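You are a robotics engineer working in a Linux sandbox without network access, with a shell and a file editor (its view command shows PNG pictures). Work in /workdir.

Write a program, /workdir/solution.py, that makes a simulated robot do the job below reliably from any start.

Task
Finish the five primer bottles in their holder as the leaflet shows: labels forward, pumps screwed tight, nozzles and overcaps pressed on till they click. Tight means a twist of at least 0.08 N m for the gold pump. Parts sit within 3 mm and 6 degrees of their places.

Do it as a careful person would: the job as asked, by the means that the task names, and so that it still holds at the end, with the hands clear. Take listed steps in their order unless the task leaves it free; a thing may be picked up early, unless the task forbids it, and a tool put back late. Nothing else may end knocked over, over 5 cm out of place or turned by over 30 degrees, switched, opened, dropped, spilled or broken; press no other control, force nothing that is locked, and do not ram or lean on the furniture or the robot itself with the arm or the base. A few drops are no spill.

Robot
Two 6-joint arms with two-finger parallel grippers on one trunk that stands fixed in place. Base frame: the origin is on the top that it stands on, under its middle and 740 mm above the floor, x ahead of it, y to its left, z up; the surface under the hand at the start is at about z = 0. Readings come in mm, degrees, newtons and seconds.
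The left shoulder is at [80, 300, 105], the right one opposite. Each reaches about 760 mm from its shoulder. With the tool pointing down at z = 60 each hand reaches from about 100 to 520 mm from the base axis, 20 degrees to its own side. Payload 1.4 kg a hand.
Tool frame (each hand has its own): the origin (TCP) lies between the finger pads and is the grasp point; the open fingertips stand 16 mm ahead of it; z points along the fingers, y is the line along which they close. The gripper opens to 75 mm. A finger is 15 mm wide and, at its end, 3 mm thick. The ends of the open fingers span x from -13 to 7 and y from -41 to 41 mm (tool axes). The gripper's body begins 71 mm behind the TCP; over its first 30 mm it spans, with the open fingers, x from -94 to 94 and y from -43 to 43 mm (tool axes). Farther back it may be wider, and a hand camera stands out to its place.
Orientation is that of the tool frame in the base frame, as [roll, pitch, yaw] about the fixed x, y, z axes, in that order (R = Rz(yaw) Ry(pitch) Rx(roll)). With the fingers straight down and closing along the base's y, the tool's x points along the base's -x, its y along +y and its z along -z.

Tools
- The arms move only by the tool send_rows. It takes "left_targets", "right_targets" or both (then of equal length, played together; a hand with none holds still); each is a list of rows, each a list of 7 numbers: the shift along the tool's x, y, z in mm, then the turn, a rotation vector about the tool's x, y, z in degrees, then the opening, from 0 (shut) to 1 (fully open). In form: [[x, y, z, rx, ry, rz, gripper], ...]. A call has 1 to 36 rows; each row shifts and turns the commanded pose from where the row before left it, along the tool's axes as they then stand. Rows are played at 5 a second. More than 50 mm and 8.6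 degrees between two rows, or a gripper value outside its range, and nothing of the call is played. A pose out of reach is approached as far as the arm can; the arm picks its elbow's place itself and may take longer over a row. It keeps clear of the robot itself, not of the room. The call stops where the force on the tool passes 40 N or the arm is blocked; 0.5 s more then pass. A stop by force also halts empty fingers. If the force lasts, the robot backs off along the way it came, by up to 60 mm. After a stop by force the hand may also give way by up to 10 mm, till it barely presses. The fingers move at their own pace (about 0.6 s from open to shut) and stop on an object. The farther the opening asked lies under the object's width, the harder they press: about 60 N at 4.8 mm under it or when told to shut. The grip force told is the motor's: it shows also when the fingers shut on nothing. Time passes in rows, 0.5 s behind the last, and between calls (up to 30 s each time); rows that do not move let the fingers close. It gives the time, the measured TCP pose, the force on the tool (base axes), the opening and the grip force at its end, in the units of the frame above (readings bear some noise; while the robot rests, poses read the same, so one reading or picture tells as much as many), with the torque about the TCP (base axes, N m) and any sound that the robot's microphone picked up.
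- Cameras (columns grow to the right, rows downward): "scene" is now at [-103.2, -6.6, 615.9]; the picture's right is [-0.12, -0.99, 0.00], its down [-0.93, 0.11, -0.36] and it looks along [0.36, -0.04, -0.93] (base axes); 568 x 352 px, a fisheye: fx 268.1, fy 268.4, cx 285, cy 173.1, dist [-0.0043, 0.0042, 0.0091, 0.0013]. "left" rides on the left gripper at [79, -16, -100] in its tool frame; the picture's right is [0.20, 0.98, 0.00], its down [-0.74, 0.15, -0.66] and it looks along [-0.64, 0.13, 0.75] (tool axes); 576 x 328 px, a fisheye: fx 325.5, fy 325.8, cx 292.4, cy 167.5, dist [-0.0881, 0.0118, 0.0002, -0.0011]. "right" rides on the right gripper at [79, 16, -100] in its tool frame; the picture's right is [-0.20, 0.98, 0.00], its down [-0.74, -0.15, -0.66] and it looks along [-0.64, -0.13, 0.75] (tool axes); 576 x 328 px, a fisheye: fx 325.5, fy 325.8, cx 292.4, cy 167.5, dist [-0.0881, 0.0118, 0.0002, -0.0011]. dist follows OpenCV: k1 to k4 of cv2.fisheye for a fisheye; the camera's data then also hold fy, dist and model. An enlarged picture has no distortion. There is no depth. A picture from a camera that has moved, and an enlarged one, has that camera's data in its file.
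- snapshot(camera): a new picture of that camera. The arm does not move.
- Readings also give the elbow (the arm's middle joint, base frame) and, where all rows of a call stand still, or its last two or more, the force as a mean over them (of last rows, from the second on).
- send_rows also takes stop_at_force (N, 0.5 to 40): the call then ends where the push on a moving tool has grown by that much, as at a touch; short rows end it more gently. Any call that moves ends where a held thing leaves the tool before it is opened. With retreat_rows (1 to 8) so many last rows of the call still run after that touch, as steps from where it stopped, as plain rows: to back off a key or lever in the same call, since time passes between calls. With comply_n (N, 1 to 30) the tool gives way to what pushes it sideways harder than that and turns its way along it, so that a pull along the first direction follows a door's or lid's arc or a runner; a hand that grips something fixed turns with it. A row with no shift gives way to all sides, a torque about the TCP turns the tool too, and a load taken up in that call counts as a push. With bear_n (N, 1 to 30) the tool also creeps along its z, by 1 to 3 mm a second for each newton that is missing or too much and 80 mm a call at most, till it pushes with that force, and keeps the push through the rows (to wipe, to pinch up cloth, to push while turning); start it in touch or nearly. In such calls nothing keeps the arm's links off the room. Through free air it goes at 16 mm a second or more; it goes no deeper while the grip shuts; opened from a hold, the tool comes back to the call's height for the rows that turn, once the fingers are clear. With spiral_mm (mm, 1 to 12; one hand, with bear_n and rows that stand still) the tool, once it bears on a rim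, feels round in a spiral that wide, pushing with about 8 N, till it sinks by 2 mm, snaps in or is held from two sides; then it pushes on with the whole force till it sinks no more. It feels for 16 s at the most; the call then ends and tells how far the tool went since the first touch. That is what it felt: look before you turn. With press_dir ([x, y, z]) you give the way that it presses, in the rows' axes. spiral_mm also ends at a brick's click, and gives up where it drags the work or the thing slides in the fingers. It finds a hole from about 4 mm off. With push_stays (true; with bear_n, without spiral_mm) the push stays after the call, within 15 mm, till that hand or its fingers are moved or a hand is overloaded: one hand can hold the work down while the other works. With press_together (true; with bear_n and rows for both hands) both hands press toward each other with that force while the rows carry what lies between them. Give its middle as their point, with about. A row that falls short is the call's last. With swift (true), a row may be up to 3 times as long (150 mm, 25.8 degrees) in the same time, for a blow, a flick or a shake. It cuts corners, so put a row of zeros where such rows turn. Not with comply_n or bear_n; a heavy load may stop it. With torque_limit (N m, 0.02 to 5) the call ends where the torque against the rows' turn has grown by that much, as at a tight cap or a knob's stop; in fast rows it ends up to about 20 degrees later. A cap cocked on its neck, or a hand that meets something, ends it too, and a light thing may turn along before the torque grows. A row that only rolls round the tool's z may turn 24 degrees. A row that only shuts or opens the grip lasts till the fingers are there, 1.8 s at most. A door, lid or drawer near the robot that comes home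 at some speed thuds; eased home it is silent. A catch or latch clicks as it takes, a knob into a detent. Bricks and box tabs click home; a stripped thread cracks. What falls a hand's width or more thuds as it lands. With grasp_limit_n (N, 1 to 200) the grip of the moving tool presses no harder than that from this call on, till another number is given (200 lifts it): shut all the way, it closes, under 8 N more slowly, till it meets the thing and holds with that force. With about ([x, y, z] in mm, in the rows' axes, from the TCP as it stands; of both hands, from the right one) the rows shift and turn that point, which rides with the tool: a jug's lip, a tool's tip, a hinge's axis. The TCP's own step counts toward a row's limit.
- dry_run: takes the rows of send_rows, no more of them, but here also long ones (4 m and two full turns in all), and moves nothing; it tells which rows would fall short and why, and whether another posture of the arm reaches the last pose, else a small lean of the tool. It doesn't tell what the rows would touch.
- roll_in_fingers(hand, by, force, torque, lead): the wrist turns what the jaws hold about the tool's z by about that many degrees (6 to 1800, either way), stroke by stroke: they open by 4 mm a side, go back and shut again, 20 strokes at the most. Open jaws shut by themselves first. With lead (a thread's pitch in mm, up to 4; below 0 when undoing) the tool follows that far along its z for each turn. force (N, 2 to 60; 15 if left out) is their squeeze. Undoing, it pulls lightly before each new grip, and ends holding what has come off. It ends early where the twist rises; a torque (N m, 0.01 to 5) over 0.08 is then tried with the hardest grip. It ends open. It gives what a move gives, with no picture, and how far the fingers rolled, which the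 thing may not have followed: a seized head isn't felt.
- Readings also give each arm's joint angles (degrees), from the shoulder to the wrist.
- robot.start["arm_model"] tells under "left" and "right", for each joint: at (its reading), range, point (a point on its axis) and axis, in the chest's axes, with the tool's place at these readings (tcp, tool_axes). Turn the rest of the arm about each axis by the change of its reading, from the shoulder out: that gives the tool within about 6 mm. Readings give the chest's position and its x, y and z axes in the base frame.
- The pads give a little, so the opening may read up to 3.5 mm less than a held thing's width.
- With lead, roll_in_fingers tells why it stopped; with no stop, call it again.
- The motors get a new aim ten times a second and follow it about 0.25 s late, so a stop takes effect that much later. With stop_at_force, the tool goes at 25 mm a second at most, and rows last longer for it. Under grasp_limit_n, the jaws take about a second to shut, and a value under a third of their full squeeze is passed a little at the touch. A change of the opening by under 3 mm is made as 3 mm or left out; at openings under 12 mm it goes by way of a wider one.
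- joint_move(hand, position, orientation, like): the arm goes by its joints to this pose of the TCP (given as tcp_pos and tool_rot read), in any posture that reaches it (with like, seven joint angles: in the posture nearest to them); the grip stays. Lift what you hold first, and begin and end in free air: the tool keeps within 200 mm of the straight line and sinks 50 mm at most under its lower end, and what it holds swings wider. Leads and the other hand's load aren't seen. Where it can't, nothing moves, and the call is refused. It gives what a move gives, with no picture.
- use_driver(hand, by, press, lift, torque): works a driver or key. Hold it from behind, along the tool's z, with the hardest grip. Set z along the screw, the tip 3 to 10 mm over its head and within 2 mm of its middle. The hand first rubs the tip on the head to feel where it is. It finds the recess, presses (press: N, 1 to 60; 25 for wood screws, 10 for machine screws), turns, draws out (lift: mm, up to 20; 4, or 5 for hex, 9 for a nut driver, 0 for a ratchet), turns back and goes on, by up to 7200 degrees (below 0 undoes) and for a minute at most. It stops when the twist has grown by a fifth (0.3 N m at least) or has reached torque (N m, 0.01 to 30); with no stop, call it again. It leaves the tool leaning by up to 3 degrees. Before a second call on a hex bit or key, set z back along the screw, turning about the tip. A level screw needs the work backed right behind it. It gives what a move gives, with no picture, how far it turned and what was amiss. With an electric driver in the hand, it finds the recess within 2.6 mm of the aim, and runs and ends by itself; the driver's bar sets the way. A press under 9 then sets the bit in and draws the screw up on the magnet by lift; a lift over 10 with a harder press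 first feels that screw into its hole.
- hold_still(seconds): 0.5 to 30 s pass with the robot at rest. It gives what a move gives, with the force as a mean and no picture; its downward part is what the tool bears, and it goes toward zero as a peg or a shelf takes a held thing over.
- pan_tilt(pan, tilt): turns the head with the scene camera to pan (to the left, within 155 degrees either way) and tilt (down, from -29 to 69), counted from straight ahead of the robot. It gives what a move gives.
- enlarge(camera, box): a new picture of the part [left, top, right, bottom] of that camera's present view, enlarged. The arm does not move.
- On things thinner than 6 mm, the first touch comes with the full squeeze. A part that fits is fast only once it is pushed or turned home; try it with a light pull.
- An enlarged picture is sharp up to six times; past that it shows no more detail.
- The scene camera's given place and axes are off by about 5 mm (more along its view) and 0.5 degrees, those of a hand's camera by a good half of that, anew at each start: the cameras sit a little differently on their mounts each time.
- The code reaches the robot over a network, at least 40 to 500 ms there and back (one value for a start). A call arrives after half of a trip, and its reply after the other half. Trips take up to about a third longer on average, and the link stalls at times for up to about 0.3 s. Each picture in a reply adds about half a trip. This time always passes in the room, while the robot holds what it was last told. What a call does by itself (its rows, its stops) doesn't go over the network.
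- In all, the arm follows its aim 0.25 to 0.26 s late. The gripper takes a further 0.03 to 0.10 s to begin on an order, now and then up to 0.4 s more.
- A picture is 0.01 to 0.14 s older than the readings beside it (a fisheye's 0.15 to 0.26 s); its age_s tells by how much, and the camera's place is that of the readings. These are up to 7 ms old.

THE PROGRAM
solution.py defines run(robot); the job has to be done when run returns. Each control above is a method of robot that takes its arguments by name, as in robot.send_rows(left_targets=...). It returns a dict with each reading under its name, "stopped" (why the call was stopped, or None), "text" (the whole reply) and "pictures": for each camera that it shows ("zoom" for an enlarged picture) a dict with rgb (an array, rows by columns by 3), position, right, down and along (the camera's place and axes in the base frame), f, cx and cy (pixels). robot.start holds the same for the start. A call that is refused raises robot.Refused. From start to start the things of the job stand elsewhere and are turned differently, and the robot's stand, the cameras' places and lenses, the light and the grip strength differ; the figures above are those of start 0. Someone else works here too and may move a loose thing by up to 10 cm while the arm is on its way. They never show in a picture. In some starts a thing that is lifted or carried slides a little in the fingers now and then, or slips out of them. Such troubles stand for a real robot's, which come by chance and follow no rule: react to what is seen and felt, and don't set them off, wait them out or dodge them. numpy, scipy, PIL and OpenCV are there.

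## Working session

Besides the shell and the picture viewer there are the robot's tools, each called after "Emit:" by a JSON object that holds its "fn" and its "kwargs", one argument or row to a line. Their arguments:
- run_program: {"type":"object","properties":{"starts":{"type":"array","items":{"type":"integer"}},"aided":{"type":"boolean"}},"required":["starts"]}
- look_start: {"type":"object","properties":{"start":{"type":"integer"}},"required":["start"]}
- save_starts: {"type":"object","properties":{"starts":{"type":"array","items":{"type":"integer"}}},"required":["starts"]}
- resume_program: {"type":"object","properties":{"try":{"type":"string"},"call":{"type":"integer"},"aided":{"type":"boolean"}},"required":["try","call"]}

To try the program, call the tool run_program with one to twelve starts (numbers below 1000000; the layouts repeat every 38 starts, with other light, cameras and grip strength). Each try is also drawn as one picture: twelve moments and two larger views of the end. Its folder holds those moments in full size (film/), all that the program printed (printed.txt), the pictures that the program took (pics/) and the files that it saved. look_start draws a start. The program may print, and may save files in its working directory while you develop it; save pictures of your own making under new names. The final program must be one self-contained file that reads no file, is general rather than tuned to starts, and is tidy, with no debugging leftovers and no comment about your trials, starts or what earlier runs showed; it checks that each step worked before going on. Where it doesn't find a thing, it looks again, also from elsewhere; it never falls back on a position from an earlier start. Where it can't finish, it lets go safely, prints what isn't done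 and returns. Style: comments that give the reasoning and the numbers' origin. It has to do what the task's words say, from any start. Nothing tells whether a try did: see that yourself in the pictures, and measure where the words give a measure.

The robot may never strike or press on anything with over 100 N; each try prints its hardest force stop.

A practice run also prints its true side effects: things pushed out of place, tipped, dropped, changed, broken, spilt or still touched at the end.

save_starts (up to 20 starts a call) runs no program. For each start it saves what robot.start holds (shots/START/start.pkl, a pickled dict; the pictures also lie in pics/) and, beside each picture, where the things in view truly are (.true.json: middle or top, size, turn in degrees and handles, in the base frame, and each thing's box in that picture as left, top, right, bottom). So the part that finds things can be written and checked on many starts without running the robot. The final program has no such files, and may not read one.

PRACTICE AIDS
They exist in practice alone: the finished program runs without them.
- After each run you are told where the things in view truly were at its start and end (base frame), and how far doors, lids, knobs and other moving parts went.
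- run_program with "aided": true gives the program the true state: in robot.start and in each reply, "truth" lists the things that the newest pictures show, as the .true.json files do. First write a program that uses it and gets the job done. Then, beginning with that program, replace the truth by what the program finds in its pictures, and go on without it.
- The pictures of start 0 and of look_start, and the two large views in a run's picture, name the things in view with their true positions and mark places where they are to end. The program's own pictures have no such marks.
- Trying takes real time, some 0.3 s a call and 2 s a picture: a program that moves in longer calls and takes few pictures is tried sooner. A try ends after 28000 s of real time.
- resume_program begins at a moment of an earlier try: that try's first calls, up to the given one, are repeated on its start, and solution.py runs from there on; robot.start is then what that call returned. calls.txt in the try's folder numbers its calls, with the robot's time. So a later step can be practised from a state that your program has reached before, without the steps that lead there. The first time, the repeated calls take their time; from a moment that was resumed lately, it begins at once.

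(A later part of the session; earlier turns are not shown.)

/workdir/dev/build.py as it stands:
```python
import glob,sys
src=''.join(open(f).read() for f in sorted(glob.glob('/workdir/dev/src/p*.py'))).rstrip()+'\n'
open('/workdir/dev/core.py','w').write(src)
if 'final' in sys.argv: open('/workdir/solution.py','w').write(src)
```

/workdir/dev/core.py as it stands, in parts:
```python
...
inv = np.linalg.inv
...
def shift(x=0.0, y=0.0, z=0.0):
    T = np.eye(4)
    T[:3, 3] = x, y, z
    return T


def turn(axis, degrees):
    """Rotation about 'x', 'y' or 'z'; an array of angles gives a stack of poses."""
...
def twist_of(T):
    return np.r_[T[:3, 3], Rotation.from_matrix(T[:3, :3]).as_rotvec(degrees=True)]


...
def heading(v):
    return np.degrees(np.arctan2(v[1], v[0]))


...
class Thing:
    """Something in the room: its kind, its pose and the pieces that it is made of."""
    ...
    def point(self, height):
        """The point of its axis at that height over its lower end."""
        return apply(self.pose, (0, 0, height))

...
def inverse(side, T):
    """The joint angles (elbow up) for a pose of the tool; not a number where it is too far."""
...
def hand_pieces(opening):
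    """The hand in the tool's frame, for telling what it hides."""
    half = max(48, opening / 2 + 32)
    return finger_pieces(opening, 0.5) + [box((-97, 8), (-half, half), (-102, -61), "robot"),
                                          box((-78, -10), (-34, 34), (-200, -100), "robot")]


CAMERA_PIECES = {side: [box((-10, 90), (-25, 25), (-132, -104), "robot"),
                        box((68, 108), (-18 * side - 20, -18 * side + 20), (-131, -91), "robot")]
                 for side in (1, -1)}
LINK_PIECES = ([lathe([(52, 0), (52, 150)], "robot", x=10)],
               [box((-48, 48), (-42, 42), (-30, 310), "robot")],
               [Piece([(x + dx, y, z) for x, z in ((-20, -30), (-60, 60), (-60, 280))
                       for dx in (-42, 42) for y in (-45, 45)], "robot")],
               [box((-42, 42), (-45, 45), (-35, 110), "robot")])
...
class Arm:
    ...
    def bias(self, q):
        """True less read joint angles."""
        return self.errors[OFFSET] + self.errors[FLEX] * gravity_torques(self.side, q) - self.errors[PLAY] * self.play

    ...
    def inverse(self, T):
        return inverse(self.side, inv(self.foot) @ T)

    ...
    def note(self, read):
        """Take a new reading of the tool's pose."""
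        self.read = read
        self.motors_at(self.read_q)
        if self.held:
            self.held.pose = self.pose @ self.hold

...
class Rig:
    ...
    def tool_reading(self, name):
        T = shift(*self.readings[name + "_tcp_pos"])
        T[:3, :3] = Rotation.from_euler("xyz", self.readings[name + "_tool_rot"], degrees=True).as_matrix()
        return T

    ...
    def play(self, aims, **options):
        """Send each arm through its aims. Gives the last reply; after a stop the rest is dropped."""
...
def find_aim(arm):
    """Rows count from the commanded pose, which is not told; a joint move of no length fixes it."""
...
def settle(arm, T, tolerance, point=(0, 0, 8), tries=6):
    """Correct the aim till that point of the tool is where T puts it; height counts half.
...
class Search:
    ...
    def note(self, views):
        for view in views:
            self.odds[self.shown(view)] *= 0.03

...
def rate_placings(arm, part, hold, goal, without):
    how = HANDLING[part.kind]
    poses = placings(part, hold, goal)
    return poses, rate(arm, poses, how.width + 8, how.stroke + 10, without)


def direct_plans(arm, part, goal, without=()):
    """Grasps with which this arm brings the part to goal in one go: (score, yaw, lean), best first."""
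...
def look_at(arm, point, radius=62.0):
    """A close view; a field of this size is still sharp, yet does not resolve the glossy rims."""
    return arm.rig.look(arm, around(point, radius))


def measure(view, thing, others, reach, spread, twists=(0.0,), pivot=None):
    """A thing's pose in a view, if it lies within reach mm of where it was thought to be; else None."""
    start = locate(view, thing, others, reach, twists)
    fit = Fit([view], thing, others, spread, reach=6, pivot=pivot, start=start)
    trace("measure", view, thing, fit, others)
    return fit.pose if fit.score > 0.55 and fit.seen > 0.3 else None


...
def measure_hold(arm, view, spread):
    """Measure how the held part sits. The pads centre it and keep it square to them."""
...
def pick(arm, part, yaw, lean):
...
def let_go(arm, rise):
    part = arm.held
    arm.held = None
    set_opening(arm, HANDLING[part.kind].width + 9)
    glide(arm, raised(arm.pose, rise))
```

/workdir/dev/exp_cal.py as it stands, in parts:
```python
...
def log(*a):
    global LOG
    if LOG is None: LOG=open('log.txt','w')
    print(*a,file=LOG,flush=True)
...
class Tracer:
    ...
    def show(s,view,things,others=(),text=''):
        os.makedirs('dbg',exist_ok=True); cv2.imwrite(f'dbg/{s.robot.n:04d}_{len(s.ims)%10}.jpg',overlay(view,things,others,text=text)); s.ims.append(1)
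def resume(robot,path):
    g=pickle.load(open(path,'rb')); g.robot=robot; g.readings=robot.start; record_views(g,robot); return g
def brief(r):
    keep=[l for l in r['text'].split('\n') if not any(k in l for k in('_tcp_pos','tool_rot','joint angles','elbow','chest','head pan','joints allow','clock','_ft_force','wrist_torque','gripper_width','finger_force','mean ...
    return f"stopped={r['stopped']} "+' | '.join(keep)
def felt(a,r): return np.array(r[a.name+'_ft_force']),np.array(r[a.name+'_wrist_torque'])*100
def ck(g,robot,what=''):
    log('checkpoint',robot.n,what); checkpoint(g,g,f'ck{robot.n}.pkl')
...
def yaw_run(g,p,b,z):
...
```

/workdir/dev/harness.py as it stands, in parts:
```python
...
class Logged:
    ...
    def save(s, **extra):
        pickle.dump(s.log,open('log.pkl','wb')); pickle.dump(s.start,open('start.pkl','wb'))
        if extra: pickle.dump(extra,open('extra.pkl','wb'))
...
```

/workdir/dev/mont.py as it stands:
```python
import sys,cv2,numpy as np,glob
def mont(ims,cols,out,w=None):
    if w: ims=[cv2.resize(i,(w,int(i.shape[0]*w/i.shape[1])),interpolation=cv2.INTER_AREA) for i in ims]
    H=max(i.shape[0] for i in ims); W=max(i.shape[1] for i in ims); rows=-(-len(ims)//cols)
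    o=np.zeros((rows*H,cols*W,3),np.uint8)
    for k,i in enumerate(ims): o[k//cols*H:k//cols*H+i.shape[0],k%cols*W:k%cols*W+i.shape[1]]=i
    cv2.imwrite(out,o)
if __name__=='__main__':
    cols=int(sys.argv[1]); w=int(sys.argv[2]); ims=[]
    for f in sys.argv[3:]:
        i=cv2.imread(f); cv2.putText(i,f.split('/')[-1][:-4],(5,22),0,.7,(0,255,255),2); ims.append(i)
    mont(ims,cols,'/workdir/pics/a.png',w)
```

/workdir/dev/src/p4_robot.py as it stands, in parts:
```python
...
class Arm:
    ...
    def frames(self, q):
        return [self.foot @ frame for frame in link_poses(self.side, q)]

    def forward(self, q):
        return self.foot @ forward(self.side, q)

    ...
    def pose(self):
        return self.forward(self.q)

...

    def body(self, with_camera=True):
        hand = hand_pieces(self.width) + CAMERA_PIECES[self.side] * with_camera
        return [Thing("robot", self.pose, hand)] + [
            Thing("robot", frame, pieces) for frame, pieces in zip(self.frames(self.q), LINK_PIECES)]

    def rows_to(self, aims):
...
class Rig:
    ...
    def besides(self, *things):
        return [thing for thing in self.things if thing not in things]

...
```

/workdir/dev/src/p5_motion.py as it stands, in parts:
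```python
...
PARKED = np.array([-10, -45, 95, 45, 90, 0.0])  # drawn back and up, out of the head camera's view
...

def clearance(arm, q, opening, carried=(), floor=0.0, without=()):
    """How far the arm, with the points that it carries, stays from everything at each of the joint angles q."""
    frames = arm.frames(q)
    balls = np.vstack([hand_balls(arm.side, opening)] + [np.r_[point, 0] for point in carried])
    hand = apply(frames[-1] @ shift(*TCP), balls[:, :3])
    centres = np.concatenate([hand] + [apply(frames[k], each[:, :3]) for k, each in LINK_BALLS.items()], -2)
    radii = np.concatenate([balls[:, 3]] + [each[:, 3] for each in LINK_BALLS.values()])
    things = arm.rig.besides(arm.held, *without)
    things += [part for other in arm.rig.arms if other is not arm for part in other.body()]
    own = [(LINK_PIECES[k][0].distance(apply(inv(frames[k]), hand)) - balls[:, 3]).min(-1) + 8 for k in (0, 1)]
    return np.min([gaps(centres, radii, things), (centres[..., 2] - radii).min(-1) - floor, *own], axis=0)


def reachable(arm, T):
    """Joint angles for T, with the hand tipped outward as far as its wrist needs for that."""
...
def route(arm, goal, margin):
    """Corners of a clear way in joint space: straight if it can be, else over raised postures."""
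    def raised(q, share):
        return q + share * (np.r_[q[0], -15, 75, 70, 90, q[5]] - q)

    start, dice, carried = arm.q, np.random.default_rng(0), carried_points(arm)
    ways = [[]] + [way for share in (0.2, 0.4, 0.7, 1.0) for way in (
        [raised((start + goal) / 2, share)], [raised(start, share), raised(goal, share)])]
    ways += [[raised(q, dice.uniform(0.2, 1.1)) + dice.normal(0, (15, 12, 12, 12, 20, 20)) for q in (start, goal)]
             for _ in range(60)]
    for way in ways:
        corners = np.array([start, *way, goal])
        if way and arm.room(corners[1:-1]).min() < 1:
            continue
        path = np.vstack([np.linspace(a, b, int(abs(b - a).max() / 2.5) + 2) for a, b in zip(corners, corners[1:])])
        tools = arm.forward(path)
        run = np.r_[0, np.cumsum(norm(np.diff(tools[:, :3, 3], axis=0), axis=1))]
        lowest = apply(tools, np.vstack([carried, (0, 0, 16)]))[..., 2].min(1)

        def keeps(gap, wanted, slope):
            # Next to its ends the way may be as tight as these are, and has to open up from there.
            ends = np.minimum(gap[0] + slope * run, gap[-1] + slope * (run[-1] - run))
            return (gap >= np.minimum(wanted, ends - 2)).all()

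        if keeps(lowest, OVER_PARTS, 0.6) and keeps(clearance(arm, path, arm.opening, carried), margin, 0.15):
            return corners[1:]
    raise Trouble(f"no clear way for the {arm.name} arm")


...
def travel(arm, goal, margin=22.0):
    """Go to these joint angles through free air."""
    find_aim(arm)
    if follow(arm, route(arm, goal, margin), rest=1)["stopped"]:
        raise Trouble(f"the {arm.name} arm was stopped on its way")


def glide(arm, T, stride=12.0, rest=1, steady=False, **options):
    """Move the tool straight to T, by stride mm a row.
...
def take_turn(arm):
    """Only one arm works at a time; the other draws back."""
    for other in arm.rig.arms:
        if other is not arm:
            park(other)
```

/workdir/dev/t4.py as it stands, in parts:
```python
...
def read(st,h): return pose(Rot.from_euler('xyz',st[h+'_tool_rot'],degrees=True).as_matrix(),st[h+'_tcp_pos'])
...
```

```bash
cd /workdir
python - <<'EOF'
import re
f='/workdir/dev/src/p4_robot.py'; s=open(f).read()
s=s.replace('''    def body(self, with_camera=True):
        hand = hand_pieces(self.width) + CAMERA_PIECES[self.side] * with_camera
        return [Thing("robot", self.pose, hand)] + [
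            Thing("robot", frame, pieces) for frame, pieces in zip(self.frames(self.q), LINK_PIECES)]
''','''    def body(self, with_camera=True, q=None):
        q = self.q if q is None else q
        hand = hand_pieces(self.width) + CAMERA_PIECES[self.side] * with_camera
        return [Thing("robot", self.forward(q), hand)] + [
            Thing("robot", frame, pieces) for frame, pieces in zip(self.frames(q), LINK_PIECES)]
''')
open(f,'w').write(s)
f='/workdir/dev/src/p5_motion.py'; s=open(f).read()
s=s.replace('''def clearance(arm, q, opening, carried=(), floor=0.0, without=()):
    """How far the arm, with the points that it carries, stays from everything at each of the joint angles q."""''','''def clearance(arm, q, opening, carried=(), floor=0.0, without=(), other_q=PARKED):
    """How far the arm, with the points that it carries, stays from everything at each of the joint angles q."""''')
s=s.replace("for part in other.body()]\n    own","for part in other.body(q=other_q)]\n    own")
s=s.replace("keeps(clearance(arm, path, arm.opening, carried), margin, 0.15)","keeps(clearance(arm, path, arm.opening, carried, other_q=None), margin, 0.15)")
open(f,'w').write(s)
EOF
cd dev; python build.py; cd ..
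cat > solution.py <<'EOF'
import sys; sys.path.insert(0,'/workdir/dev')
from exp_cal import *
def run(robot):
    robot=Logged(robot); st=int(os.getcwd().split('start')[-1]); robot.views=[]
    try:
        g=resume(robot,'/workdir/runs/019_start0/ck21.pkl'); tr=Tracer(g,robot)
        p,b=g.pairs[0]; a=g.arms[1]; glide(a,raised(a.pose,15)); p.pose=b.pose@shift(z=9.2)
        for x in g.arms: log('yawrun',[(bb.kind,yaw_run(g,pp,bb,84)[0].name,yaw_run(g,pp,bb,84)[1:]) for pp,bb in g.pairs]); break
        goal=p.pose@shift(z=78)
        plans=[(pl[0],pl[1],pl[2],a,n) for a in g.arms for n in g.parts if n.kind=='nozzle' for pl in direct_plans(a,n,goal,[p,b])[:1]]
        for pl in plans: log(pl[:3],pl[3].name,pl[4].middle)
        sc,yaw,lean,a,n=max(plans,key=lambda x:x[0]); take_turn(a); pick(a,n,yaw,lean)
        poses,scores=rate_placings(a,n,a.hold,goal,[n,p,b]); k=scores.argmax(); spin=turn('z',10*k); log(scores)
        travel(a,reachable(a,raised(poses[k],8+20)),15); glide(a,raised(poses[k],8+8))
        v=look_at(a,p.point(80),62); measure_hold(a,v,(1,.3,1.5,.7,3,1))
        pp=measure(v,p,g.besides(p),4,(2,2,1,1,1,.1),pivot=p.point(86))
        bp=measure(v,b,g.besides(b),4,(2,2,1,.3,.3,1))
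        g.n,g.a,g.spin,g.pp=n,a,spin,pp
        ck(g,robot,'hover')
    finally: robot.save(views=robot.views)
EOF
```

```text
(no output)
```

Emit:
{"fn": "resume_program", "kwargs": {
  "try": "019_start0",
  "call": 400
}}

```text
start 0: the program ran to its end; ended at 746 s after 14 calls; force stops 0; side effects: primer nozzle is still touched; picture: runs/021_start0/film.png
truly, at the start (base frame, mm): green primer bottle middle [292.0, 362.0, 38.0], turned 12.0 degrees; yellow primer bottle middle [423.0, 209.0, 38.0], turned 169.0 degrees; orange primer bottle middle [285.0, 285.0, 38.0], turned 2.0 degrees; pink primer bottle middle [209.0, 177.0, 38.0], turned -145.0 degrees; purple primer bottle middle [417.0, -66.0, 38.0], turned 22.0 degrees; gold pump middle [429.0, -19.0, 13.0], turned 13.0 degrees; white nozzle middle [213.0, 310.0, 7.0], turned -11.0 degrees; round overcap middle [145.0, -9.0, 15.0], turned -153.0 degrees; gold pump middle [483.0, -159.0, 12.0], turned 132.0 degrees; round overcap middle [172.0, -327.0, 15.0], turned -60.0 degrees; gold pump middle [150.0, -191.0, 12.0], turned 175.0 degrees; round overcap middle [317.0, -298.0, 15.0], turned -124.0 degrees; gold pump middle [529.0, -294.0, 12.0], turned -41.0 degrees; round overcap middle [238.0, -41.0, 15.0], turned -56.0 degrees; gold pump middle [240.0, -294.0, 12.0], turned -46.0 degrees; white nozzle middle [359.0, 227.0, 7.0], turned -113.0 degrees
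truly, at the end (base frame, mm): green primer bottle middle [301.0, 120.0, 44.0], turned -89.0 degrees; yellow primer bottle middle [301.0, 60.0, 44.0], turned 89.0 degrees; orange primer bottle middle [302.0, -1.0, 44.0], turned 90.0 degrees; pink primer bottle middle [301.0, -60.0, 44.0], turned -90.0 degrees; purple primer bottle middle [301.0, -120.0, 44.0], turned 90.0 degrees; gold pump middle [301.0, 120.0, 66.0], turned -178.0 degrees; white nozzle middle [213.0, 310.0, 7.0], turned -11.0 degrees; round overcap middle [145.0, -9.0, 15.0], turned -153.0 degrees; gold pump middle [483.0, -159.0, 12.0], turned 132.0 degrees; white nozzle middle [230.0, 103.0, 7.0], turned -93.0 degrees; round overcap middle [172.0, -327.0, 15.0], turned -60.0 degrees; gold pump middle [150.0, -191.0, 12.0], turned 175.0 degrees; round overcap middle [317.0, -298.0, 15.0], turned -124.0 degrees; gold pump middle [301.0, 60.0, 60.0], turned 156.0 degrees; white nozzle middle [155.0, 161.0, 7.0], turned 89.0 degrees; round overcap middle [238.0, -41.0, 15.0], turned -56.0 degrees
```

```bash
cd /workdir; cat runs/021_start0/log.txt | cut -c1-330; cd dev; python mont.py 2 500 ../runs/021_start0/dbg/*.jpg; ls ../runs/021_start0/dbg
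```

```text
yawrun [('yellow', 'left', (np.int64(75), 240)), ('green', 'left', (np.int64(85), 245)), ('orange', 'left', (np.int64(70), 240))]
(np.float64(31.319999999999997), np.int64(348), np.int64(8)) left [360.3 224.5   7. ]
(np.float64(31.319999999999997), np.int64(252), np.int64(8)) left [231.3 100.8   7. ]
(np.float64(31.319999999999997), np.int64(348), np.int64(8)) left [156.2 159.2   7. ]
(np.float64(31.319999999999997), np.int64(348), np.int64(8)) left [ 104.4 -123.5    7. ]
(np.float64(31.319999999999997), np.int64(312), np.int64(8)) left [214.2 307.6   7. ]
(np.float64(26.462219886223814), np.int64(48), np.int64(35)) right [360.3 224.5   7. ]
(np.float64(30.777340694567577), np.int64(96), np.int64(16)) right [231.3 100.8   7. ]
(np.float64(30.839999999999996), np.int64(156), np.int64(16)) right [156.2 159.2   7. ]
(np.float64(30.839999999999996), np.int64(348), np.int64(16)) right [ 104.4 -123.5    7. ]
  [4] measure nozzle score 1.00 seen 1.00 moved [ 0.9 -0.2 -1.7  0.  -0.2  0.3]
  [6] measure nozzle score 0.97 seen 1.00 moved [ 0.1  0.2 -0.6  0.1 -0.  -0.3]
  [9] gripped width 14.5 force 21.1
  [11] hold nozzle score 0.69 seen 0.48 moved [-0.6  0.2 -0.4 -0.1 -0.1 -0. ]
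[ 15.9  15.9  15.9  15.9  15.5  15.1  14.7  14.2  13.8 -99.  -99.  -99.  -99.  -99.  -99.  -99.  -99.  -99.  -99.  -99.  -99.   12.2  13.8  14.2  14.7  15.1  15.5  15.9  15.9  15.9  15.9  15.9  15.9
  15.9  15.9  15.9]
  [14] hold nozzle score 0.87 seen 0.49 moved [ 0.1  0.  -0.1  0.  -0.3 -0. ]
  [14] measure pump score 0.73 seen 0.45 moved [ 0.3 -0.5  0.7  0.1  0.4 -0. ]
  [14] measure yellow score 0.99 seen 0.41 moved [ 0.1 -0.4  0.2  0.  -0.2 -0.7]
checkpoint 14 hover
0004_0.jpg
0006_1.jpg
0011_2.jpg
0014_3.jpg
0014_4.jpg
0014_5.jpg
```

View /workdir/pics/a.png

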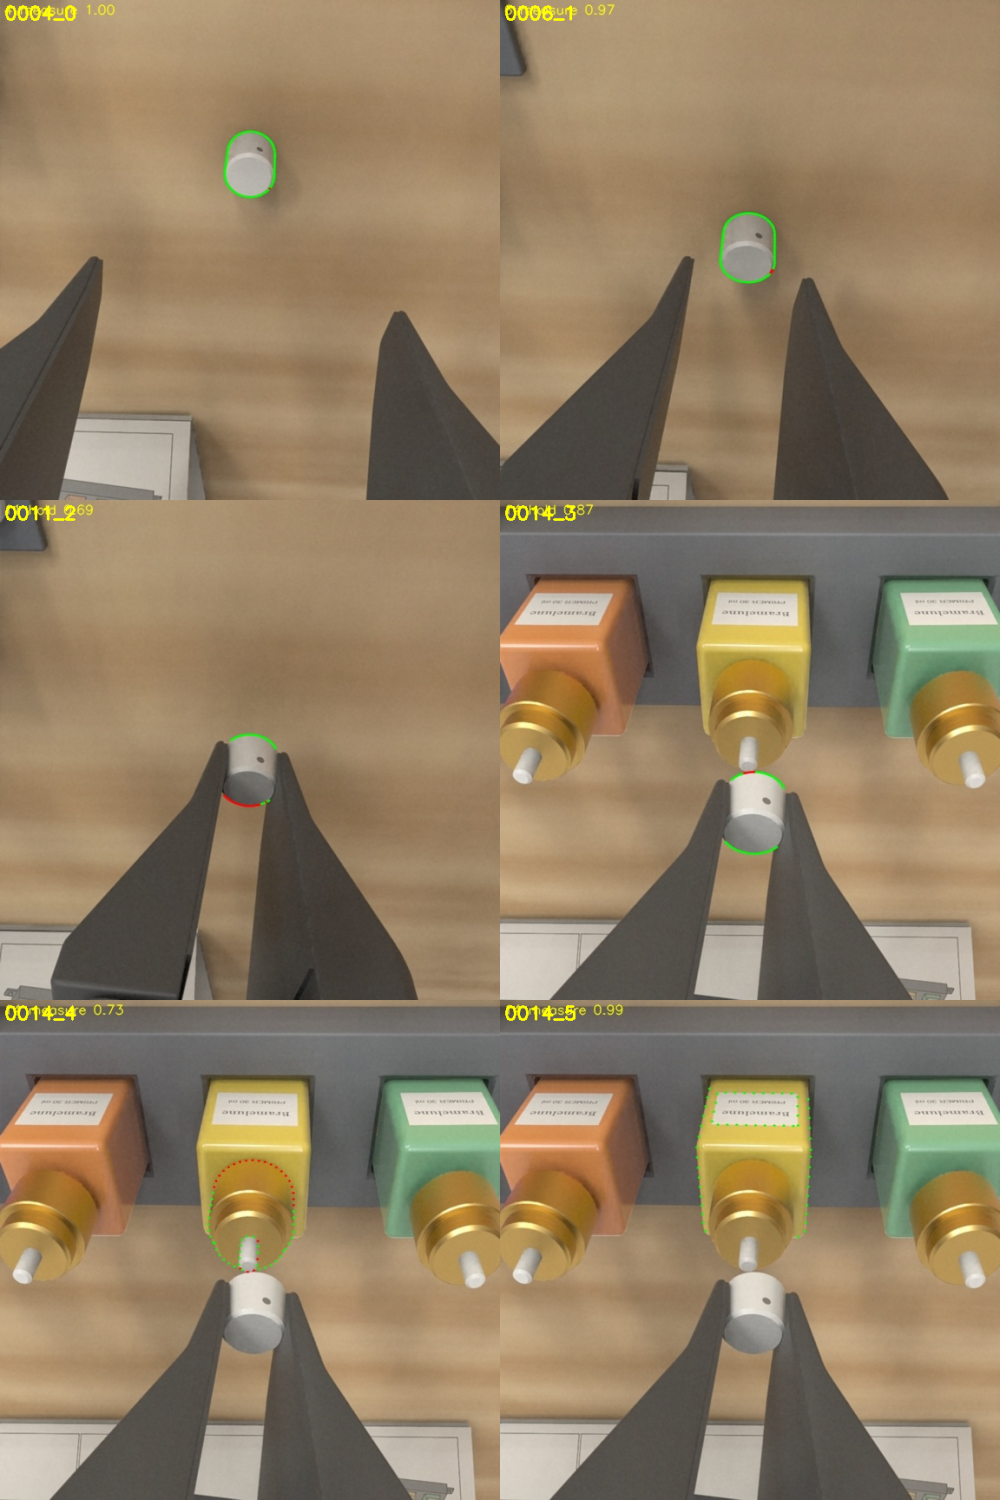

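```bash
cd /workdir; cat > solution.py <<'EOF'
import sys; sys.path.insert(0,'/workdir/dev')
from exp_cal import *
def run(robot):
    robot=Logged(robot); st=int(os.getcwd().split('start')[-1]); robot.views=[]
    try:
        g=resume(robot,'/workdir/runs/021_start0/ck14.pkl'); tr=Tracer(g,robot)
        p,b=g.pairs[0]; a,n=g.a,g.n; p.pose=g.pp
        top=shift(*p.point(86))@turn('z',heading(n.pose[:3,0])); T=top@inv(a.hold); pt=a.hold[:3,3]
        glide(a,raised(T,3),stride=4); settle(a,raised(T,3),.5,point=pt)
        rel=lambda:twist_of(shift(*-top[:3,3])@n.pose)[:3]
        log('above',rel(),felt(a,g.readings))
        lead=inverse(a.side,a.aim)-a.read_q
        for z in np.arange(0,-36,-2.):
            q=a.inverse(raised(T,z)); r=g.play({a:[forward(a.side,q-a.bias(q)+lead)]*2})
            log(z,rel(),felt(a,r),a.width,brief(r))
            if r['stopped']: break
        v=look_at(a,p.point(80),62); tr.show(v,[n],[],'pressed')
        find_aim(a); glide(a,a.pose); log('relaxed',rel(),felt(a,g.readings))
        let_go(a,25)
        v=look_at(a,p.point(80),62); n.pose=p.pose@shift(z=80); pn=measure(v,n,g.besides(n),4,(1,1,4,2,2,.1)); pp=measure(v,p,g.besides(p),4,(2,2,1,1,1,.1),pivot=p.point(86)); log(twist_of(inv(pp)@pn))
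        ck(g,robot,'on')
    finally: robot.save(views=robot.views)
EOF
```

```text
(no output)
```

Emit:
{"fn": "resume_program", "kwargs": {
  "try": "021_start0",
  "call": 414
}}

```text
start 0: the program crashed; ended at 784 s after 29 calls; force stops 0; side effects: none; picture: runs/022_start0/film.png
truly, at the start (base frame, mm): green primer bottle middle [292.0, 362.0, 38.0], turned 12.0 degrees; yellow primer bottle middle [423.0, 209.0, 38.0], turned 169.0 degrees; orange primer bottle middle [285.0, 285.0, 38.0], turned 2.0 degrees; pink primer bottle middle [209.0, 177.0, 38.0], turned -145.0 degrees; purple primer bottle middle [417.0, -66.0, 38.0], turned 22.0 degrees; gold pump middle [429.0, -19.0, 13.0], turned 13.0 degrees; white nozzle middle [213.0, 310.0, 7.0], turned -11.0 degrees; round overcap middle [145.0, -9.0, 15.0], turned -153.0 degrees; gold pump middle [483.0, -159.0, 12.0], turned 132.0 degrees; round overcap middle [172.0, -327.0, 15.0], turned -60.0 degrees; gold pump middle [150.0, -191.0, 12.0], turned 175.0 degrees; round overcap middle [317.0, -298.0, 15.0], turned -124.0 degrees; gold pump middle [529.0, -294.0, 12.0], turned -41.0 degrees; round overcap middle [238.0, -41.0, 15.0], turned -56.0 degrees; gold pump middle [240.0, -294.0, 12.0], turned -46.0 degrees; white nozzle middle [359.0, 227.0, 7.0], turned -113.0 degrees
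truly, at the end (base frame, mm): green primer bottle middle [301.0, 120.0, 44.0], turned -89.0 degrees; yellow primer bottle middle [301.0, 59.0, 44.0], turned 90.0 degrees; orange primer bottle middle [302.0, -1.0, 44.0], turned 90.0 degrees; pink primer bottle middle [301.0, -60.0, 44.0], turned -90.0 degrees; purple primer bottle middle [301.0, -120.0, 44.0], turned 90.0 degrees; gold pump middle [301.0, 120.0, 66.0], turned -178.0 degrees; white nozzle middle [213.0, 310.0, 7.0], turned -11.0 degrees; round overcap middle [145.0, -9.0, 15.0], turned -153.0 degrees; gold pump middle [483.0, -159.0, 12.0], turned 132.0 degrees; white nozzle middle [230.0, 103.0, 7.0], turned -93.0 degrees; round overcap middle [172.0, -327.0, 15.0], turned -60.0 degrees; gold pump middle [150.0, -191.0, 12.0], turned 175.0 degrees; round overcap middle [317.0, -298.0, 15.0], turned -124.0 degrees; gold pump middle [301.0, 59.0, 60.0], turned 157.0 degrees; white nozzle middle [155.0, 161.0, 7.0], turned 89.0 degrees; round overcap middle [238.0, -41.0, 15.0], turned -56.0 degrees
Traceback (most recent call last):
ValueError: not enough values to unpack (expected 2, got 0)

During handling of the above exception, another exception occurred:

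Traceback (most recent call last):
  File "solution.py", line 20, in run
    v=look_at(a,p.point(80),62); n.pose=p.pose@shift(z=80); pn=measure(v,n,g.besides(n),4,(1,1,4,2,2,.1)); pp=measure(v,p,g.besides(p),4,(2,2,1,1,1,.1),pivot=p.point(86)); log(twist_of(inv(pp)@pn))
                                                                                                                                                                                         ~~~^^^^
numpy.linalg.LinAlgError: 0-dimensional array given. Array must be at least two-dimensional
```

```bash
cd /workdir; cat runs/022_start0/log.txt | cut -c1-330; cd dev; python mont.py 3 500 ../runs/022_start0/dbg/*.jpg
```

```text
above [0.3 0.2 2.7] (array([ 0.8,  0.6, -0.1]), array([-2., -1., -1.]))
0.0 [ 0.  -0.3  0.5] (array([ 3. , -2.3,  0.5]), array([-1.,  2.,  1.])) 14.5 stopped=None 
-2.0 [-0.1 -0.2 -0.7] (array([ 1.9, -0.7,  2.9]), array([2., 1., 1.])) 14.5 stopped=None 
-4.0 [ 0.2 -0.5 -1.3] (array([ 1.7, -2. ,  2.5]), array([ 3.,  2., -1.])) 14.5 stopped=None 
-6.0 [ 0.4 -0.5 -2.3] (array([ 3.2, -2. ,  4.6]), array([7., 2., 3.])) 14.5 stopped=None 
-8.0 [ 0.4 -0.6 -2.6] (array([ 3.4, -2.7,  5.9]), array([5., 2., 3.])) 14.5 stopped=None 
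-10.0 [ 0.6 -0.6 -2.9] (array([ 1.7, -2.3,  4.8]), array([8., 3., 3.])) 14.5 stopped=None 
-12.0 [ 0.7 -0.5 -3.4] (array([ 1.7, -2.4,  6.5]), array([8., 6., 1.])) 14.5 stopped=None 
-14.0 [ 0.7 -0.3 -3.5] (array([ 0.2, -1.7,  5.7]), array([ 9., -1.,  4.])) 14.5 stopped=None 
-16.0 [ 0.4 -0.4 -3.3] (array([ 1.6, -2.2,  8.4]), array([10.,  1.,  3.])) 14.5 stopped=None 
-18.0 [ 0.9 -0.4 -4.6] (array([ 1.1, -1.3,  8.5]), array([10.,  3.,  3.])) 14.5 stopped=None 
-20.0 [ 0.7 -0.6 -5.3] (array([ 2.2, -1.8, 10.7]), array([ 9.,  4., -3.])) 14.5 stopped=None 
-22.0 [ 0.8 -0.7 -5.4] (array([ 0.4, -1.3, 10.1]), array([9., 2., 0.])) 14.5 stopped=None 
-24.0 [ 0.6 -0.9 -5.5] (array([ 0.6, -1.7, 10.8]), array([8., 5., 4.])) 14.5 stopped=None 
-26.0 [ 0.6 -0.9 -5.8] (array([-0.6,  0.2, 10.2]), array([11.,  1.,  0.])) 14.5 stopped=None 
-28.0 [ 0.6 -0.8 -6.1] (array([-0.2, -0.2, 11.7]), array([8., 7., 2.])) 14.5 stopped=None 
-30.0 [ 0.5 -0.9 -6.2] (array([ 0. ,  0.4, 12.8]), array([8., 6., 0.])) 14.5 stopped=None 
-32.0 [ 0.6 -1.  -9.5] (array([-2. ,  1.1, 11.9]), array([16.,  9., -5.])) 14.5 stopped=None heard: snap
-34.0 [ 0.6 -1.  -9.5] (array([ 0.7,  0.1, 12.2]), array([10.,  6., -4.])) 14.5 stopped=None 
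relaxed [ 0.6 -1.  -8.1] (array([-0.1,  0.4,  1. ]), array([ 3.,  0., -1.]))
  [29] measure nozzle score 0.99 seen 1.00 moved [ 0.5 -0.7 -2.2 -1.5 -0.9  0. ]
  [29] measure pump score 0.59 seen 0.29 moved [-1.  -0.7  0.2  0.2 -0.   0. ]
```

```bash
cd /workdir; cat > solution.py <<'EOF'
import sys; sys.path.insert(0,'/workdir/dev')
from exp_cal import *
def run(robot):
    robot=Logged(robot); st=int(os.getcwd().split('start')[-1]); robot.views=[]
    try:
        g=resume(robot,'/workdir/runs/021_start0/ck14.pkl'); tr=Tracer(g,robot)
        p,b=g.pairs[0]; a,n=g.a,g.n; p.pose=g.pp
        top=shift(*p.point(86))@turn('z',heading(n.pose[:3,0])); pt=a.hold[:3,3]
        rel=lambda:twist_of(shift(*-top[:3,3])@n.pose)[:3]
        for off in [(3,0),(0,3),(-3,0),(0,-3),(2,0),(0,2),(-2,0),(0,-2),(1.2,0),(0,1.2),(-1.2,0),(0,-1.2)]:
            T=shift(*off)@top@inv(a.hold)
            glide(a,raised(T,3),stride=4); settle(a,raised(T,3),.5,point=pt); out=[rel()]
            lead=inverse(a.side,a.aim)-a.read_q
            aim=lambda z:(lambda q:forward(a.side,q-a.bias(q)+lead))(a.inverse(raised(T,z)))
            for zs in([1,-1,-3,-5,-5],[-8,-11,-14,-17,-17]):
                r=g.play({a:[aim(z) for z in zs]}); out+=[rel(),felt(a,r)[0]]
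            log(off,*out,brief(r))
            g.play({a:[aim(z) for z in (-10,-3,4,10,16,16)]})
            v=look_at(a,p.point(80),62); measure_hold(a,v,(1,.3,1.5,.7,3,1)); measure(v,p,g.besides(p),4,(2,2,1,1,1,.1),pivot=p.point(86))
            if 'snap' in r['text']: break
    finally: robot.save(views=robot.views)
EOF
```

```text
(no output)
```

Emit:
{"fn": "resume_program", "kwargs": {
  "try": "021_start0",
  "call": 414
}}

```text
start 0: the program ran to its end; ended at 921 s after 116 calls; force stops 0; side effects: primer nozzle is still touched; picture: runs/023_start0/film.png
truly, at the start (base frame, mm): green primer bottle middle [292.0, 362.0, 38.0], turned 12.0 degrees; yellow primer bottle middle [423.0, 209.0, 38.0], turned 169.0 degrees; orange primer bottle middle [285.0, 285.0, 38.0], turned 2.0 degrees; pink primer bottle middle [209.0, 177.0, 38.0], turned -145.0 degrees; purple primer bottle middle [417.0, -66.0, 38.0], turned 22.0 degrees; gold pump middle [429.0, -19.0, 13.0], turned 13.0 degrees; white nozzle middle [213.0, 310.0, 7.0], turned -11.0 degrees; round overcap middle [145.0, -9.0, 15.0], turned -153.0 degrees; gold pump middle [483.0, -159.0, 12.0], turned 132.0 degrees; round overcap middle [172.0, -327.0, 15.0], turned -60.0 degrees; gold pump middle [150.0, -191.0, 12.0], turned 175.0 degrees; round overcap middle [317.0, -298.0, 15.0], turned -124.0 degrees; gold pump middle [529.0, -294.0, 12.0], turned -41.0 degrees; round overcap middle [238.0, -41.0, 15.0], turned -56.0 degrees; gold pump middle [240.0, -294.0, 12.0], turned -46.0 degrees; white nozzle middle [359.0, 227.0, 7.0], turned -113.0 degrees
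truly, at the end (base frame, mm): green primer bottle middle [301.0, 120.0, 44.0], turned -89.0 degrees; yellow primer bottle middle [300.0, 60.0, 63.0], turned 90.0 degrees; orange primer bottle middle [302.0, -1.0, 44.0], turned 90.0 degrees; pink primer bottle middle [301.0, -60.0, 44.0], turned -90.0 degrees; purple primer bottle middle [301.0, -120.0, 44.0], turned 90.0 degrees; gold pump middle [301.0, 120.0, 66.0], turned -178.0 degrees; white nozzle middle [213.0, 310.0, 7.0], turned -11.0 degrees; round overcap middle [145.0, -9.0, 15.0], turned -153.0 degrees; gold pump middle [483.0, -159.0, 12.0], turned 132.0 degrees; white nozzle middle [230.0, 103.0, 7.0], turned -93.0 degrees; round overcap middle [172.0, -327.0, 15.0], turned -60.0 degrees; gold pump middle [150.0, -191.0, 12.0], turned 175.0 degrees; round overcap middle [317.0, -298.0, 15.0], turned -124.0 degrees; gold pump middle [300.0, 60.0, 78.0], turned 157.0 degrees; white nozzle middle [155.0, 161.0, 7.0], turned 89.0 degrees; round overcap middle [238.0, -41.0, 15.0], turned -56.0 degrees
```

```bash
cd /workdir; cat runs/023_start0/log.txt | cut -c1-330
```

```text
(3, 0) [ 2.8 -0.   2.7] [ 2.   0.2 -1.5] [ 1.2 -1.5  3. ] [ 1.7  0.3 -3.5] [ 0.7 -0.4  7.9] stopped=None 
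  [10] hold nozzle score 0.96 seen 0.49 moved [ 0.1  0.  -0.1  0.  -0.1 -0. ]
  [10] measure pump score 0.74 seen 0.46 moved [ 0.   0.3  0.1  0.1 -0.2  0. ]
(0, 3) [-0.3  3.3  3.3] [-0.3  3.2 -1.5] [ 2.  -1.7  5.1] [-0.   2.8 -2.3] [-0.6  1.2  8. ] stopped=None 
  [20] hold nozzle score 0.96 seen 0.49 moved [-0.   0.   0.1  0.  -0.2 -0. ]
  [20] measure pump score 0.78 seen 0.45 moved [-0.1  0.1  0.2  0.1 -0.1 -0. ]
(-3, 0) [-3.7 -0.6  2.7] [-3.3  0.5 -1.2] [ 2.3 -2.4  3.5] [-3.5  0.3 -2. ] [ 0.4 -0.4  8.8] stopped=None 
  [31] hold nozzle score 0.91 seen 0.49 moved [-0.   0.   0.   0.  -0.1 -0. ]
  [31] measure pump score 0.73 seen 0.45 moved [-0.1 -0.1  0.3  0.2 -0.2  0. ]
(0, -3) [-0.  -3.2  2.3] [-0.7 -2.3 -2.9] [1.9 0.  2.6] [ 0.1 -1.5 -4.2] [ 1.7 -1.4  8. ] stopped=None 
  [38] hold nozzle score 0.96 seen 0.49 moved [-0.  -0.  -0.4  0.  -0.  -0. ]
  [38] measure pump score 0.76 seen 0.45 moved [-1.4 -0.9  0.1  0.1 -0.2 -0. ]
(2, 0) [ 2.1 -0.2  2.8] [ 1.2  0.1 -1.9] [ 1.4 -0.3  3.1] [ 1.1  0.  -4.7] [ 3.  -2.6  9.8] stopped=None 
  [45] hold nozzle score 0.95 seen 0.49 moved [ 0.  -0.  -0.   0.   0.1 -0. ]
  [45] measure pump score 0.18 seen 0.36 moved [ 4.8 -0.7  1.2  0.1 -0.4 -0. ]
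(0, 2) [-1.2  2.4  2.7] [ 1.3  1.2 -0.2] [-1.2  0.  -0.3] [ 1.7 -0.  -4.1] [ 1.1 -2.1  5.7] stopped=None 
  [56] hold nozzle score 0.95 seen 0.48 moved [-0.  0.  0.  0. -0. -0.]
  [56] measure pump score 0.12 seen 0.38 moved [ 3.9 -3.5  0.9 -0.3 -0.4  0. ]
(-2, 0) [-1.9 -0.1  2.6] [-2.2  0.4 -2.5] [ 1.6 -1.6  0.2] [ 0.4 -0.5 -3.9] [ 1.9 -0.1  6.8] stopped=None 
  [64] hold nozzle score 0.92 seen 0.49 moved [ 0.   0.  -0.   0.  -0.1 -0. ]
  [64] measure pump score 0.23 seen 0.42 moved [ 2.5  0.4  0.3  0.2 -0.3  0. ]
(0, -2) [ 0.3 -1.8  3.3] [ 0.  -2.2 -2.2] [ 1.7 -0.7  3.1] [ 0.  -0.6 -3.7] [ 0.1 -0.5  6.9] stopped=None 
  [74] hold nozzle score 0.88 seen 0.49 moved [-0.   0.   0.   0.  -0.1 -0. ]
  [74] measure pump score 0.16 seen 0.44 moved [ 3.6 -0.4  0.5  0.1 -0.4  0. ]
(1.2, 0) [0.7 0.6 3.1] [ 1.7 -0.1 -2. ] [ 0.9 -1.  -0.3] [ 1.6 -0.1 -4.1] [ 1.8 -1.2  6.7] stopped=None 
  [85] hold nozzle score 0.91 seen 0.48 moved [-0.  -0.  -0.   0.   0.1 -0. ]
  [85] measure pump score 0.13 seen 0.46 moved [-2.6 -3.  -0.4 -0.3  0.2  0. ]
(0, 1.2) [-0.4  1.3  2.8] [ 1.1  1.9 -1.9] [ 0.2 -1.7 -0.1] [ 1.5  0.  -3.8] [ 3.3 -1.7  7.5] stopped=None 
  [94] hold nozzle score 0.91 seen 0.49 moved [ 0.  0. -0.  0. -0. -0.]
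  [94] measure pump score 0.12 seen 0.45 moved [ 2.3  0.1  0.3  0.  -0.3  0. ]
(-1.2, 0) [-1.2 -0.1  4.8] [-0.3 -0.8 -2.6] [ 2.1 -0.8  1.8] [ 0.2 -1.1 -4.1] [ 1.8 -1.   8.1] stopped=None 
  [105] hold nozzle score 0.92 seen 0.49 moved [-0.  0. -0. -0.  0.  0.]
  [105] measure pump score 0.18 seen 0.40 moved [ 4.2 -1.2  0.8 -0.  -0.5  0. ]
(0, -1.2) [-0.3 -1.   3.5] [ 0.1 -1.4 -2.5] [-0.5 -0.3  0.3] [ 0.  -0.8 -4.1] [ 2.8 -2.2  7.8] stopped=None 
  [116] hold nozzle score 0.95 seen 0.48 moved [-0.   0.   0.   0.  -0.1 -0. ]
  [116] measure pump score 0.20 seen 0.42 moved [ 3.3 -0.9  0.6  0.1 -0.4  0. ]
```

```bash
cd /workdir
cat > solution.py <<'EOF'
import sys; sys.path.insert(0,'/workdir/dev')
from exp_cal import *
def run(robot):
    robot=Logged(robot); st=int(os.getcwd().split('start')[-1]); robot.views=[]
    try:
        g=resume(robot,'/workdir/runs/021_start0/ck14.pkl'); tr=Tracer(g,robot)
        p,b=g.pairs[0]; a,nz=g.a,g.n; p.pose=g.pp; a.held=None; nz.pose=p.pose@shift(z=77.8)
        for x in g.arms: x.note(g.tool_reading(x.name))
        a.aim_known=False; a.opening=25; find_aim(a)
        goal=p.pose@shift(z=69.2)
        plans=[(pl[0],pl[1],pl[2],a,n) for a in g.arms for n in g.parts if n.kind=='overcap' for pl in direct_plans(a,n,goal,[p,b,nz])[:1]]
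        sc,yaw,lean,a,n=max(plans,key=lambda x:x[0]); log(sc,yaw,lean,a.name); take_turn(a); pick(a,n,yaw,lean)
        poses,scores=rate_placings(a,n,a.hold,goal,[n,p,b,nz]); k=scores.argmax()
        travel(a,reachable(a,raised(poses[k],24+20)),15); glide(a,raised(poses[k],24+12))
        v=look_at(a,p.point(90),66); measure_hold(a,v,(1,.3,1.5,.7,3,1))
        pp=measure(v,p,g.besides(p),4,(2,2,1,1,1,.1),pivot=p.point(75))
        measure(v,nz,g.besides(nz),4,(2,2,1,1,1,.1))
        bp=measure(v,b,g.besides(b),4,(2,2,1,.3,.3,1)); log(twist_of(inv(bp)@p.pose))
        g.c,g.a=n,a
        ck(g,robot,'hover')
        top=shift(*p.point(69.2))@turn('z',heading(n.pose[:3,0])); T=top@inv(a.hold); pt=a.hold[:3,3]
        glide(a,raised(T,26),stride=4); settle(a,raised(T,26),.6,point=pt)
        rel=lambda:twist_of(shift(*-top[:3,3])@n.pose)[:3]
        log('above',rel(),felt(a,g.readings))
        lead=inverse(a.side,a.aim)-a.read_q
        for z in np.r_[22:10:-4,10:-60:-3.]:
            q=a.inverse(raised(T,z)); r=g.play({a:[forward(a.side,q-a.bias(q)+lead)]*2})
            log(z,rel(),felt(a,r),a.width,brief(r))
            if r['stopped'] or 'heard' in r['text']: break
        v=look_at(a,p.point(80),62); tr.show(v,[n],[],'pressed')
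        find_aim(a); glide(a,a.pose); log('relaxed',rel(),felt(a,g.readings))
        let_go(a,25)
        ck(g,robot,'on')
        v=look_at(a,p.point(70),62); n.pose=p.pose@shift(z=69.2); pn=measure(v,n,g.besides(n,nz),4,(1,1,4,2,2,.1)); bp=measure(v,b,g.besides(b),4,(2,2,1,.3,.3,1)); log(twist_of(inv(bp)@pn))
    finally: robot.save(views=robot.views)
EOF
```

```text
(no output)
```

Emit:
{"fn": "resume_program", "kwargs": {
  "try": "022_start0",
  "call": 443
}}

```text
start 0: the program ran to its end; ended at 840 s after 38 calls; force stops 0; side effects: none; picture: runs/024_start0/film.png
truly, at the start (base frame, mm): green primer bottle middle [292.0, 362.0, 38.0], turned 12.0 degrees; yellow primer bottle middle [423.0, 209.0, 38.0], turned 169.0 degrees; orange primer bottle middle [285.0, 285.0, 38.0], turned 2.0 degrees; pink primer bottle middle [209.0, 177.0, 38.0], turned -145.0 degrees; purple primer bottle middle [417.0, -66.0, 38.0], turned 22.0 degrees; gold pump middle [429.0, -19.0, 13.0], turned 13.0 degrees; white nozzle middle [213.0, 310.0, 7.0], turned -11.0 degrees; round overcap middle [145.0, -9.0, 15.0], turned -153.0 degrees; gold pump middle [483.0, -159.0, 12.0], turned 132.0 degrees; round overcap middle [172.0, -327.0, 15.0], turned -60.0 degrees; gold pump middle [150.0, -191.0, 12.0], turned 175.0 degrees; round overcap middle [317.0, -298.0, 15.0], turned -124.0 degrees; gold pump middle [529.0, -294.0, 12.0], turned -41.0 degrees; round overcap middle [238.0, -41.0, 15.0], turned -56.0 degrees; gold pump middle [240.0, -294.0, 12.0], turned -46.0 degrees; white nozzle middle [359.0, 227.0, 7.0], turned -113.0 degrees
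truly, at the end (base frame, mm): green primer bottle middle [301.0, 120.0, 44.0], turned -89.0 degrees; yellow primer bottle middle [301.0, 59.0, 44.0], turned 90.0 degrees; orange primer bottle middle [302.0, -1.0, 44.0], turned 90.0 degrees; pink primer bottle middle [301.0, -60.0, 44.0], turned -90.0 degrees; purple primer bottle middle [301.0, -120.0, 44.0], turned 90.0 degrees; gold pump middle [301.0, 120.0, 66.0], turned -178.0 degrees; white nozzle middle [213.0, 310.0, 7.0], turned -11.0 degrees; round overcap middle [145.0, -9.0, 15.0], turned -153.0 degrees; gold pump middle [483.0, -159.0, 12.0], turned 132.0 degrees; white nozzle middle [230.0, 103.0, 7.0], turned -93.0 degrees; round overcap middle [172.0, -327.0, 15.0], turned -60.0 degrees; gold pump middle [150.0, -191.0, 12.0], turned 175.0 degrees; round overcap middle [317.0, -298.0, 15.0], turned -124.0 degrees; gold pump middle [301.0, 59.0, 60.0], turned 157.0 degrees; white nozzle middle [155.0, 161.0, 7.0], turned 89.0 degrees; round overcap middle [238.0, -41.0, 15.0], turned -56.0 degrees
```

```bash
cd /workdir; cat runs/024_start0/log.txt | cut -c1-330;  cd dev; python mont.py 4 400 ../runs/024_start0/dbg/*.jpg
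```

```text
31.070104311758776 240 8 left
  [3] measure overcap score 0.75 seen 1.00 moved [ 0.6  0.  -0.5 -0.2  0.   0.6]
  [5] measure overcap score 0.89 seen 1.00 moved [-0.8 -0.8  0.1  0.  -0.1  2.1]
  [9] gripped width 24.9 force 16.7
  [11] hold overcap score 0.88 seen 0.70 moved [-1.6  0.1 -0.9  0.   0.6  0. ]
  [14] hold overcap score 0.83 seen 0.69 moved [ 0.1  0.  -0.1 -0.3 -0.2  0.1]
  [14] measure pump score 0.62 seen 0.29 moved [-0.2  0.9  0.2  0.2 -0.2 -0. ]
  [14] measure nozzle score 0.98 seen 0.60 moved [ 0.5 -0.2  0.2 -0.2 -0.2 -0. ]
  [14] measure yellow score 0.78 seen 0.32 moved [-0.1  0.6  0.7 -0.  -0.1  0.1]
[-0.2 -1.   9.2  0.1  0.4 -0.1]
checkpoint 14 hover
above [ 0.6  0.2 26.2] (array([-0.1, -0.5,  0.3]), array([ 4.,  2., -1.]))
22.0 [-0.   0.2 21.5] (array([ 1.7, -0.4, -0.9]), array([ 2., -3.,  0.])) 24.9 stopped=None 
18.0 [ 0.3 -0.1 17.3] (array([ 0.2, -0.4,  0.7]), array([2., 2., 0.])) 24.9 stopped=None 
14.0 [ 0.2  0.1 12.2] (array([ 0.2, -0.8,  0.3]), array([ 0.,  0., -3.])) 24.9 stopped=None 
10.0 [-0.3  0.3  7.7] (array([ 1.3, -1. ,  1.5]), array([ 0.,  3., -2.])) 24.9 stopped=None 
7.0 [0.1 0.1 5.3] (array([ 0.9, -1.3,  1.1]), array([3., 2., 3.])) 24.9 stopped=None 
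4.0 [ 0.4 -0.1  3.1] (array([ 1.1, -1.6,  1. ]), array([3., 0., 2.])) 24.9 stopped=None 
1.0 [ 0.4 -0.1  0.5] (array([ 0.1, -1. ,  2.8]), array([ 3., -1.,  3.])) 24.9 stopped=None 
-2.0 [ 0.7 -0.5  0.5] (array([ 2.3, -1.8,  4.7]), array([3., 0., 2.])) 24.9 stopped=None 
-5.0 [ 0.6 -0.2 -0.1] (array([ 1.1, -0.9,  5. ]), array([5., 2., 3.])) 24.9 stopped=None 
-8.0 [ 0.8 -0.5 -0.5] (array([ 1.6, -1.5,  7. ]), array([ 6.,  5., -1.])) 24.9 stopped=None 
-11.0 [ 0.7 -0.8 -0.7] (array([ 1.1, -1.9,  9.4]), array([6., 5., 2.])) 24.9 stopped=None 
-14.0 [ 0.6 -0.5 -1.6] (array([ 0.8, -1.5,  9.2]), array([16.,  5., -3.])) 24.9 stopped=None heard: snap
relaxed [ 0.2 -0.1 -0.8] (array([-0.9, -1.1,  1.9]), array([4., 8., 2.]))
checkpoint 37 on
  [38] measure overcap score 0.86 seen 1.00 moved [-0.3  0.  -0.5 -0.7 -0.8  0. ]
  [38] measure yellow score 0.77 seen 0.33 moved [-0.5  0.3  0.7  0.  -0.1  0.1]
[ 0.7 -0.9 77.9 -0.6 -0.3 -0.1]
```

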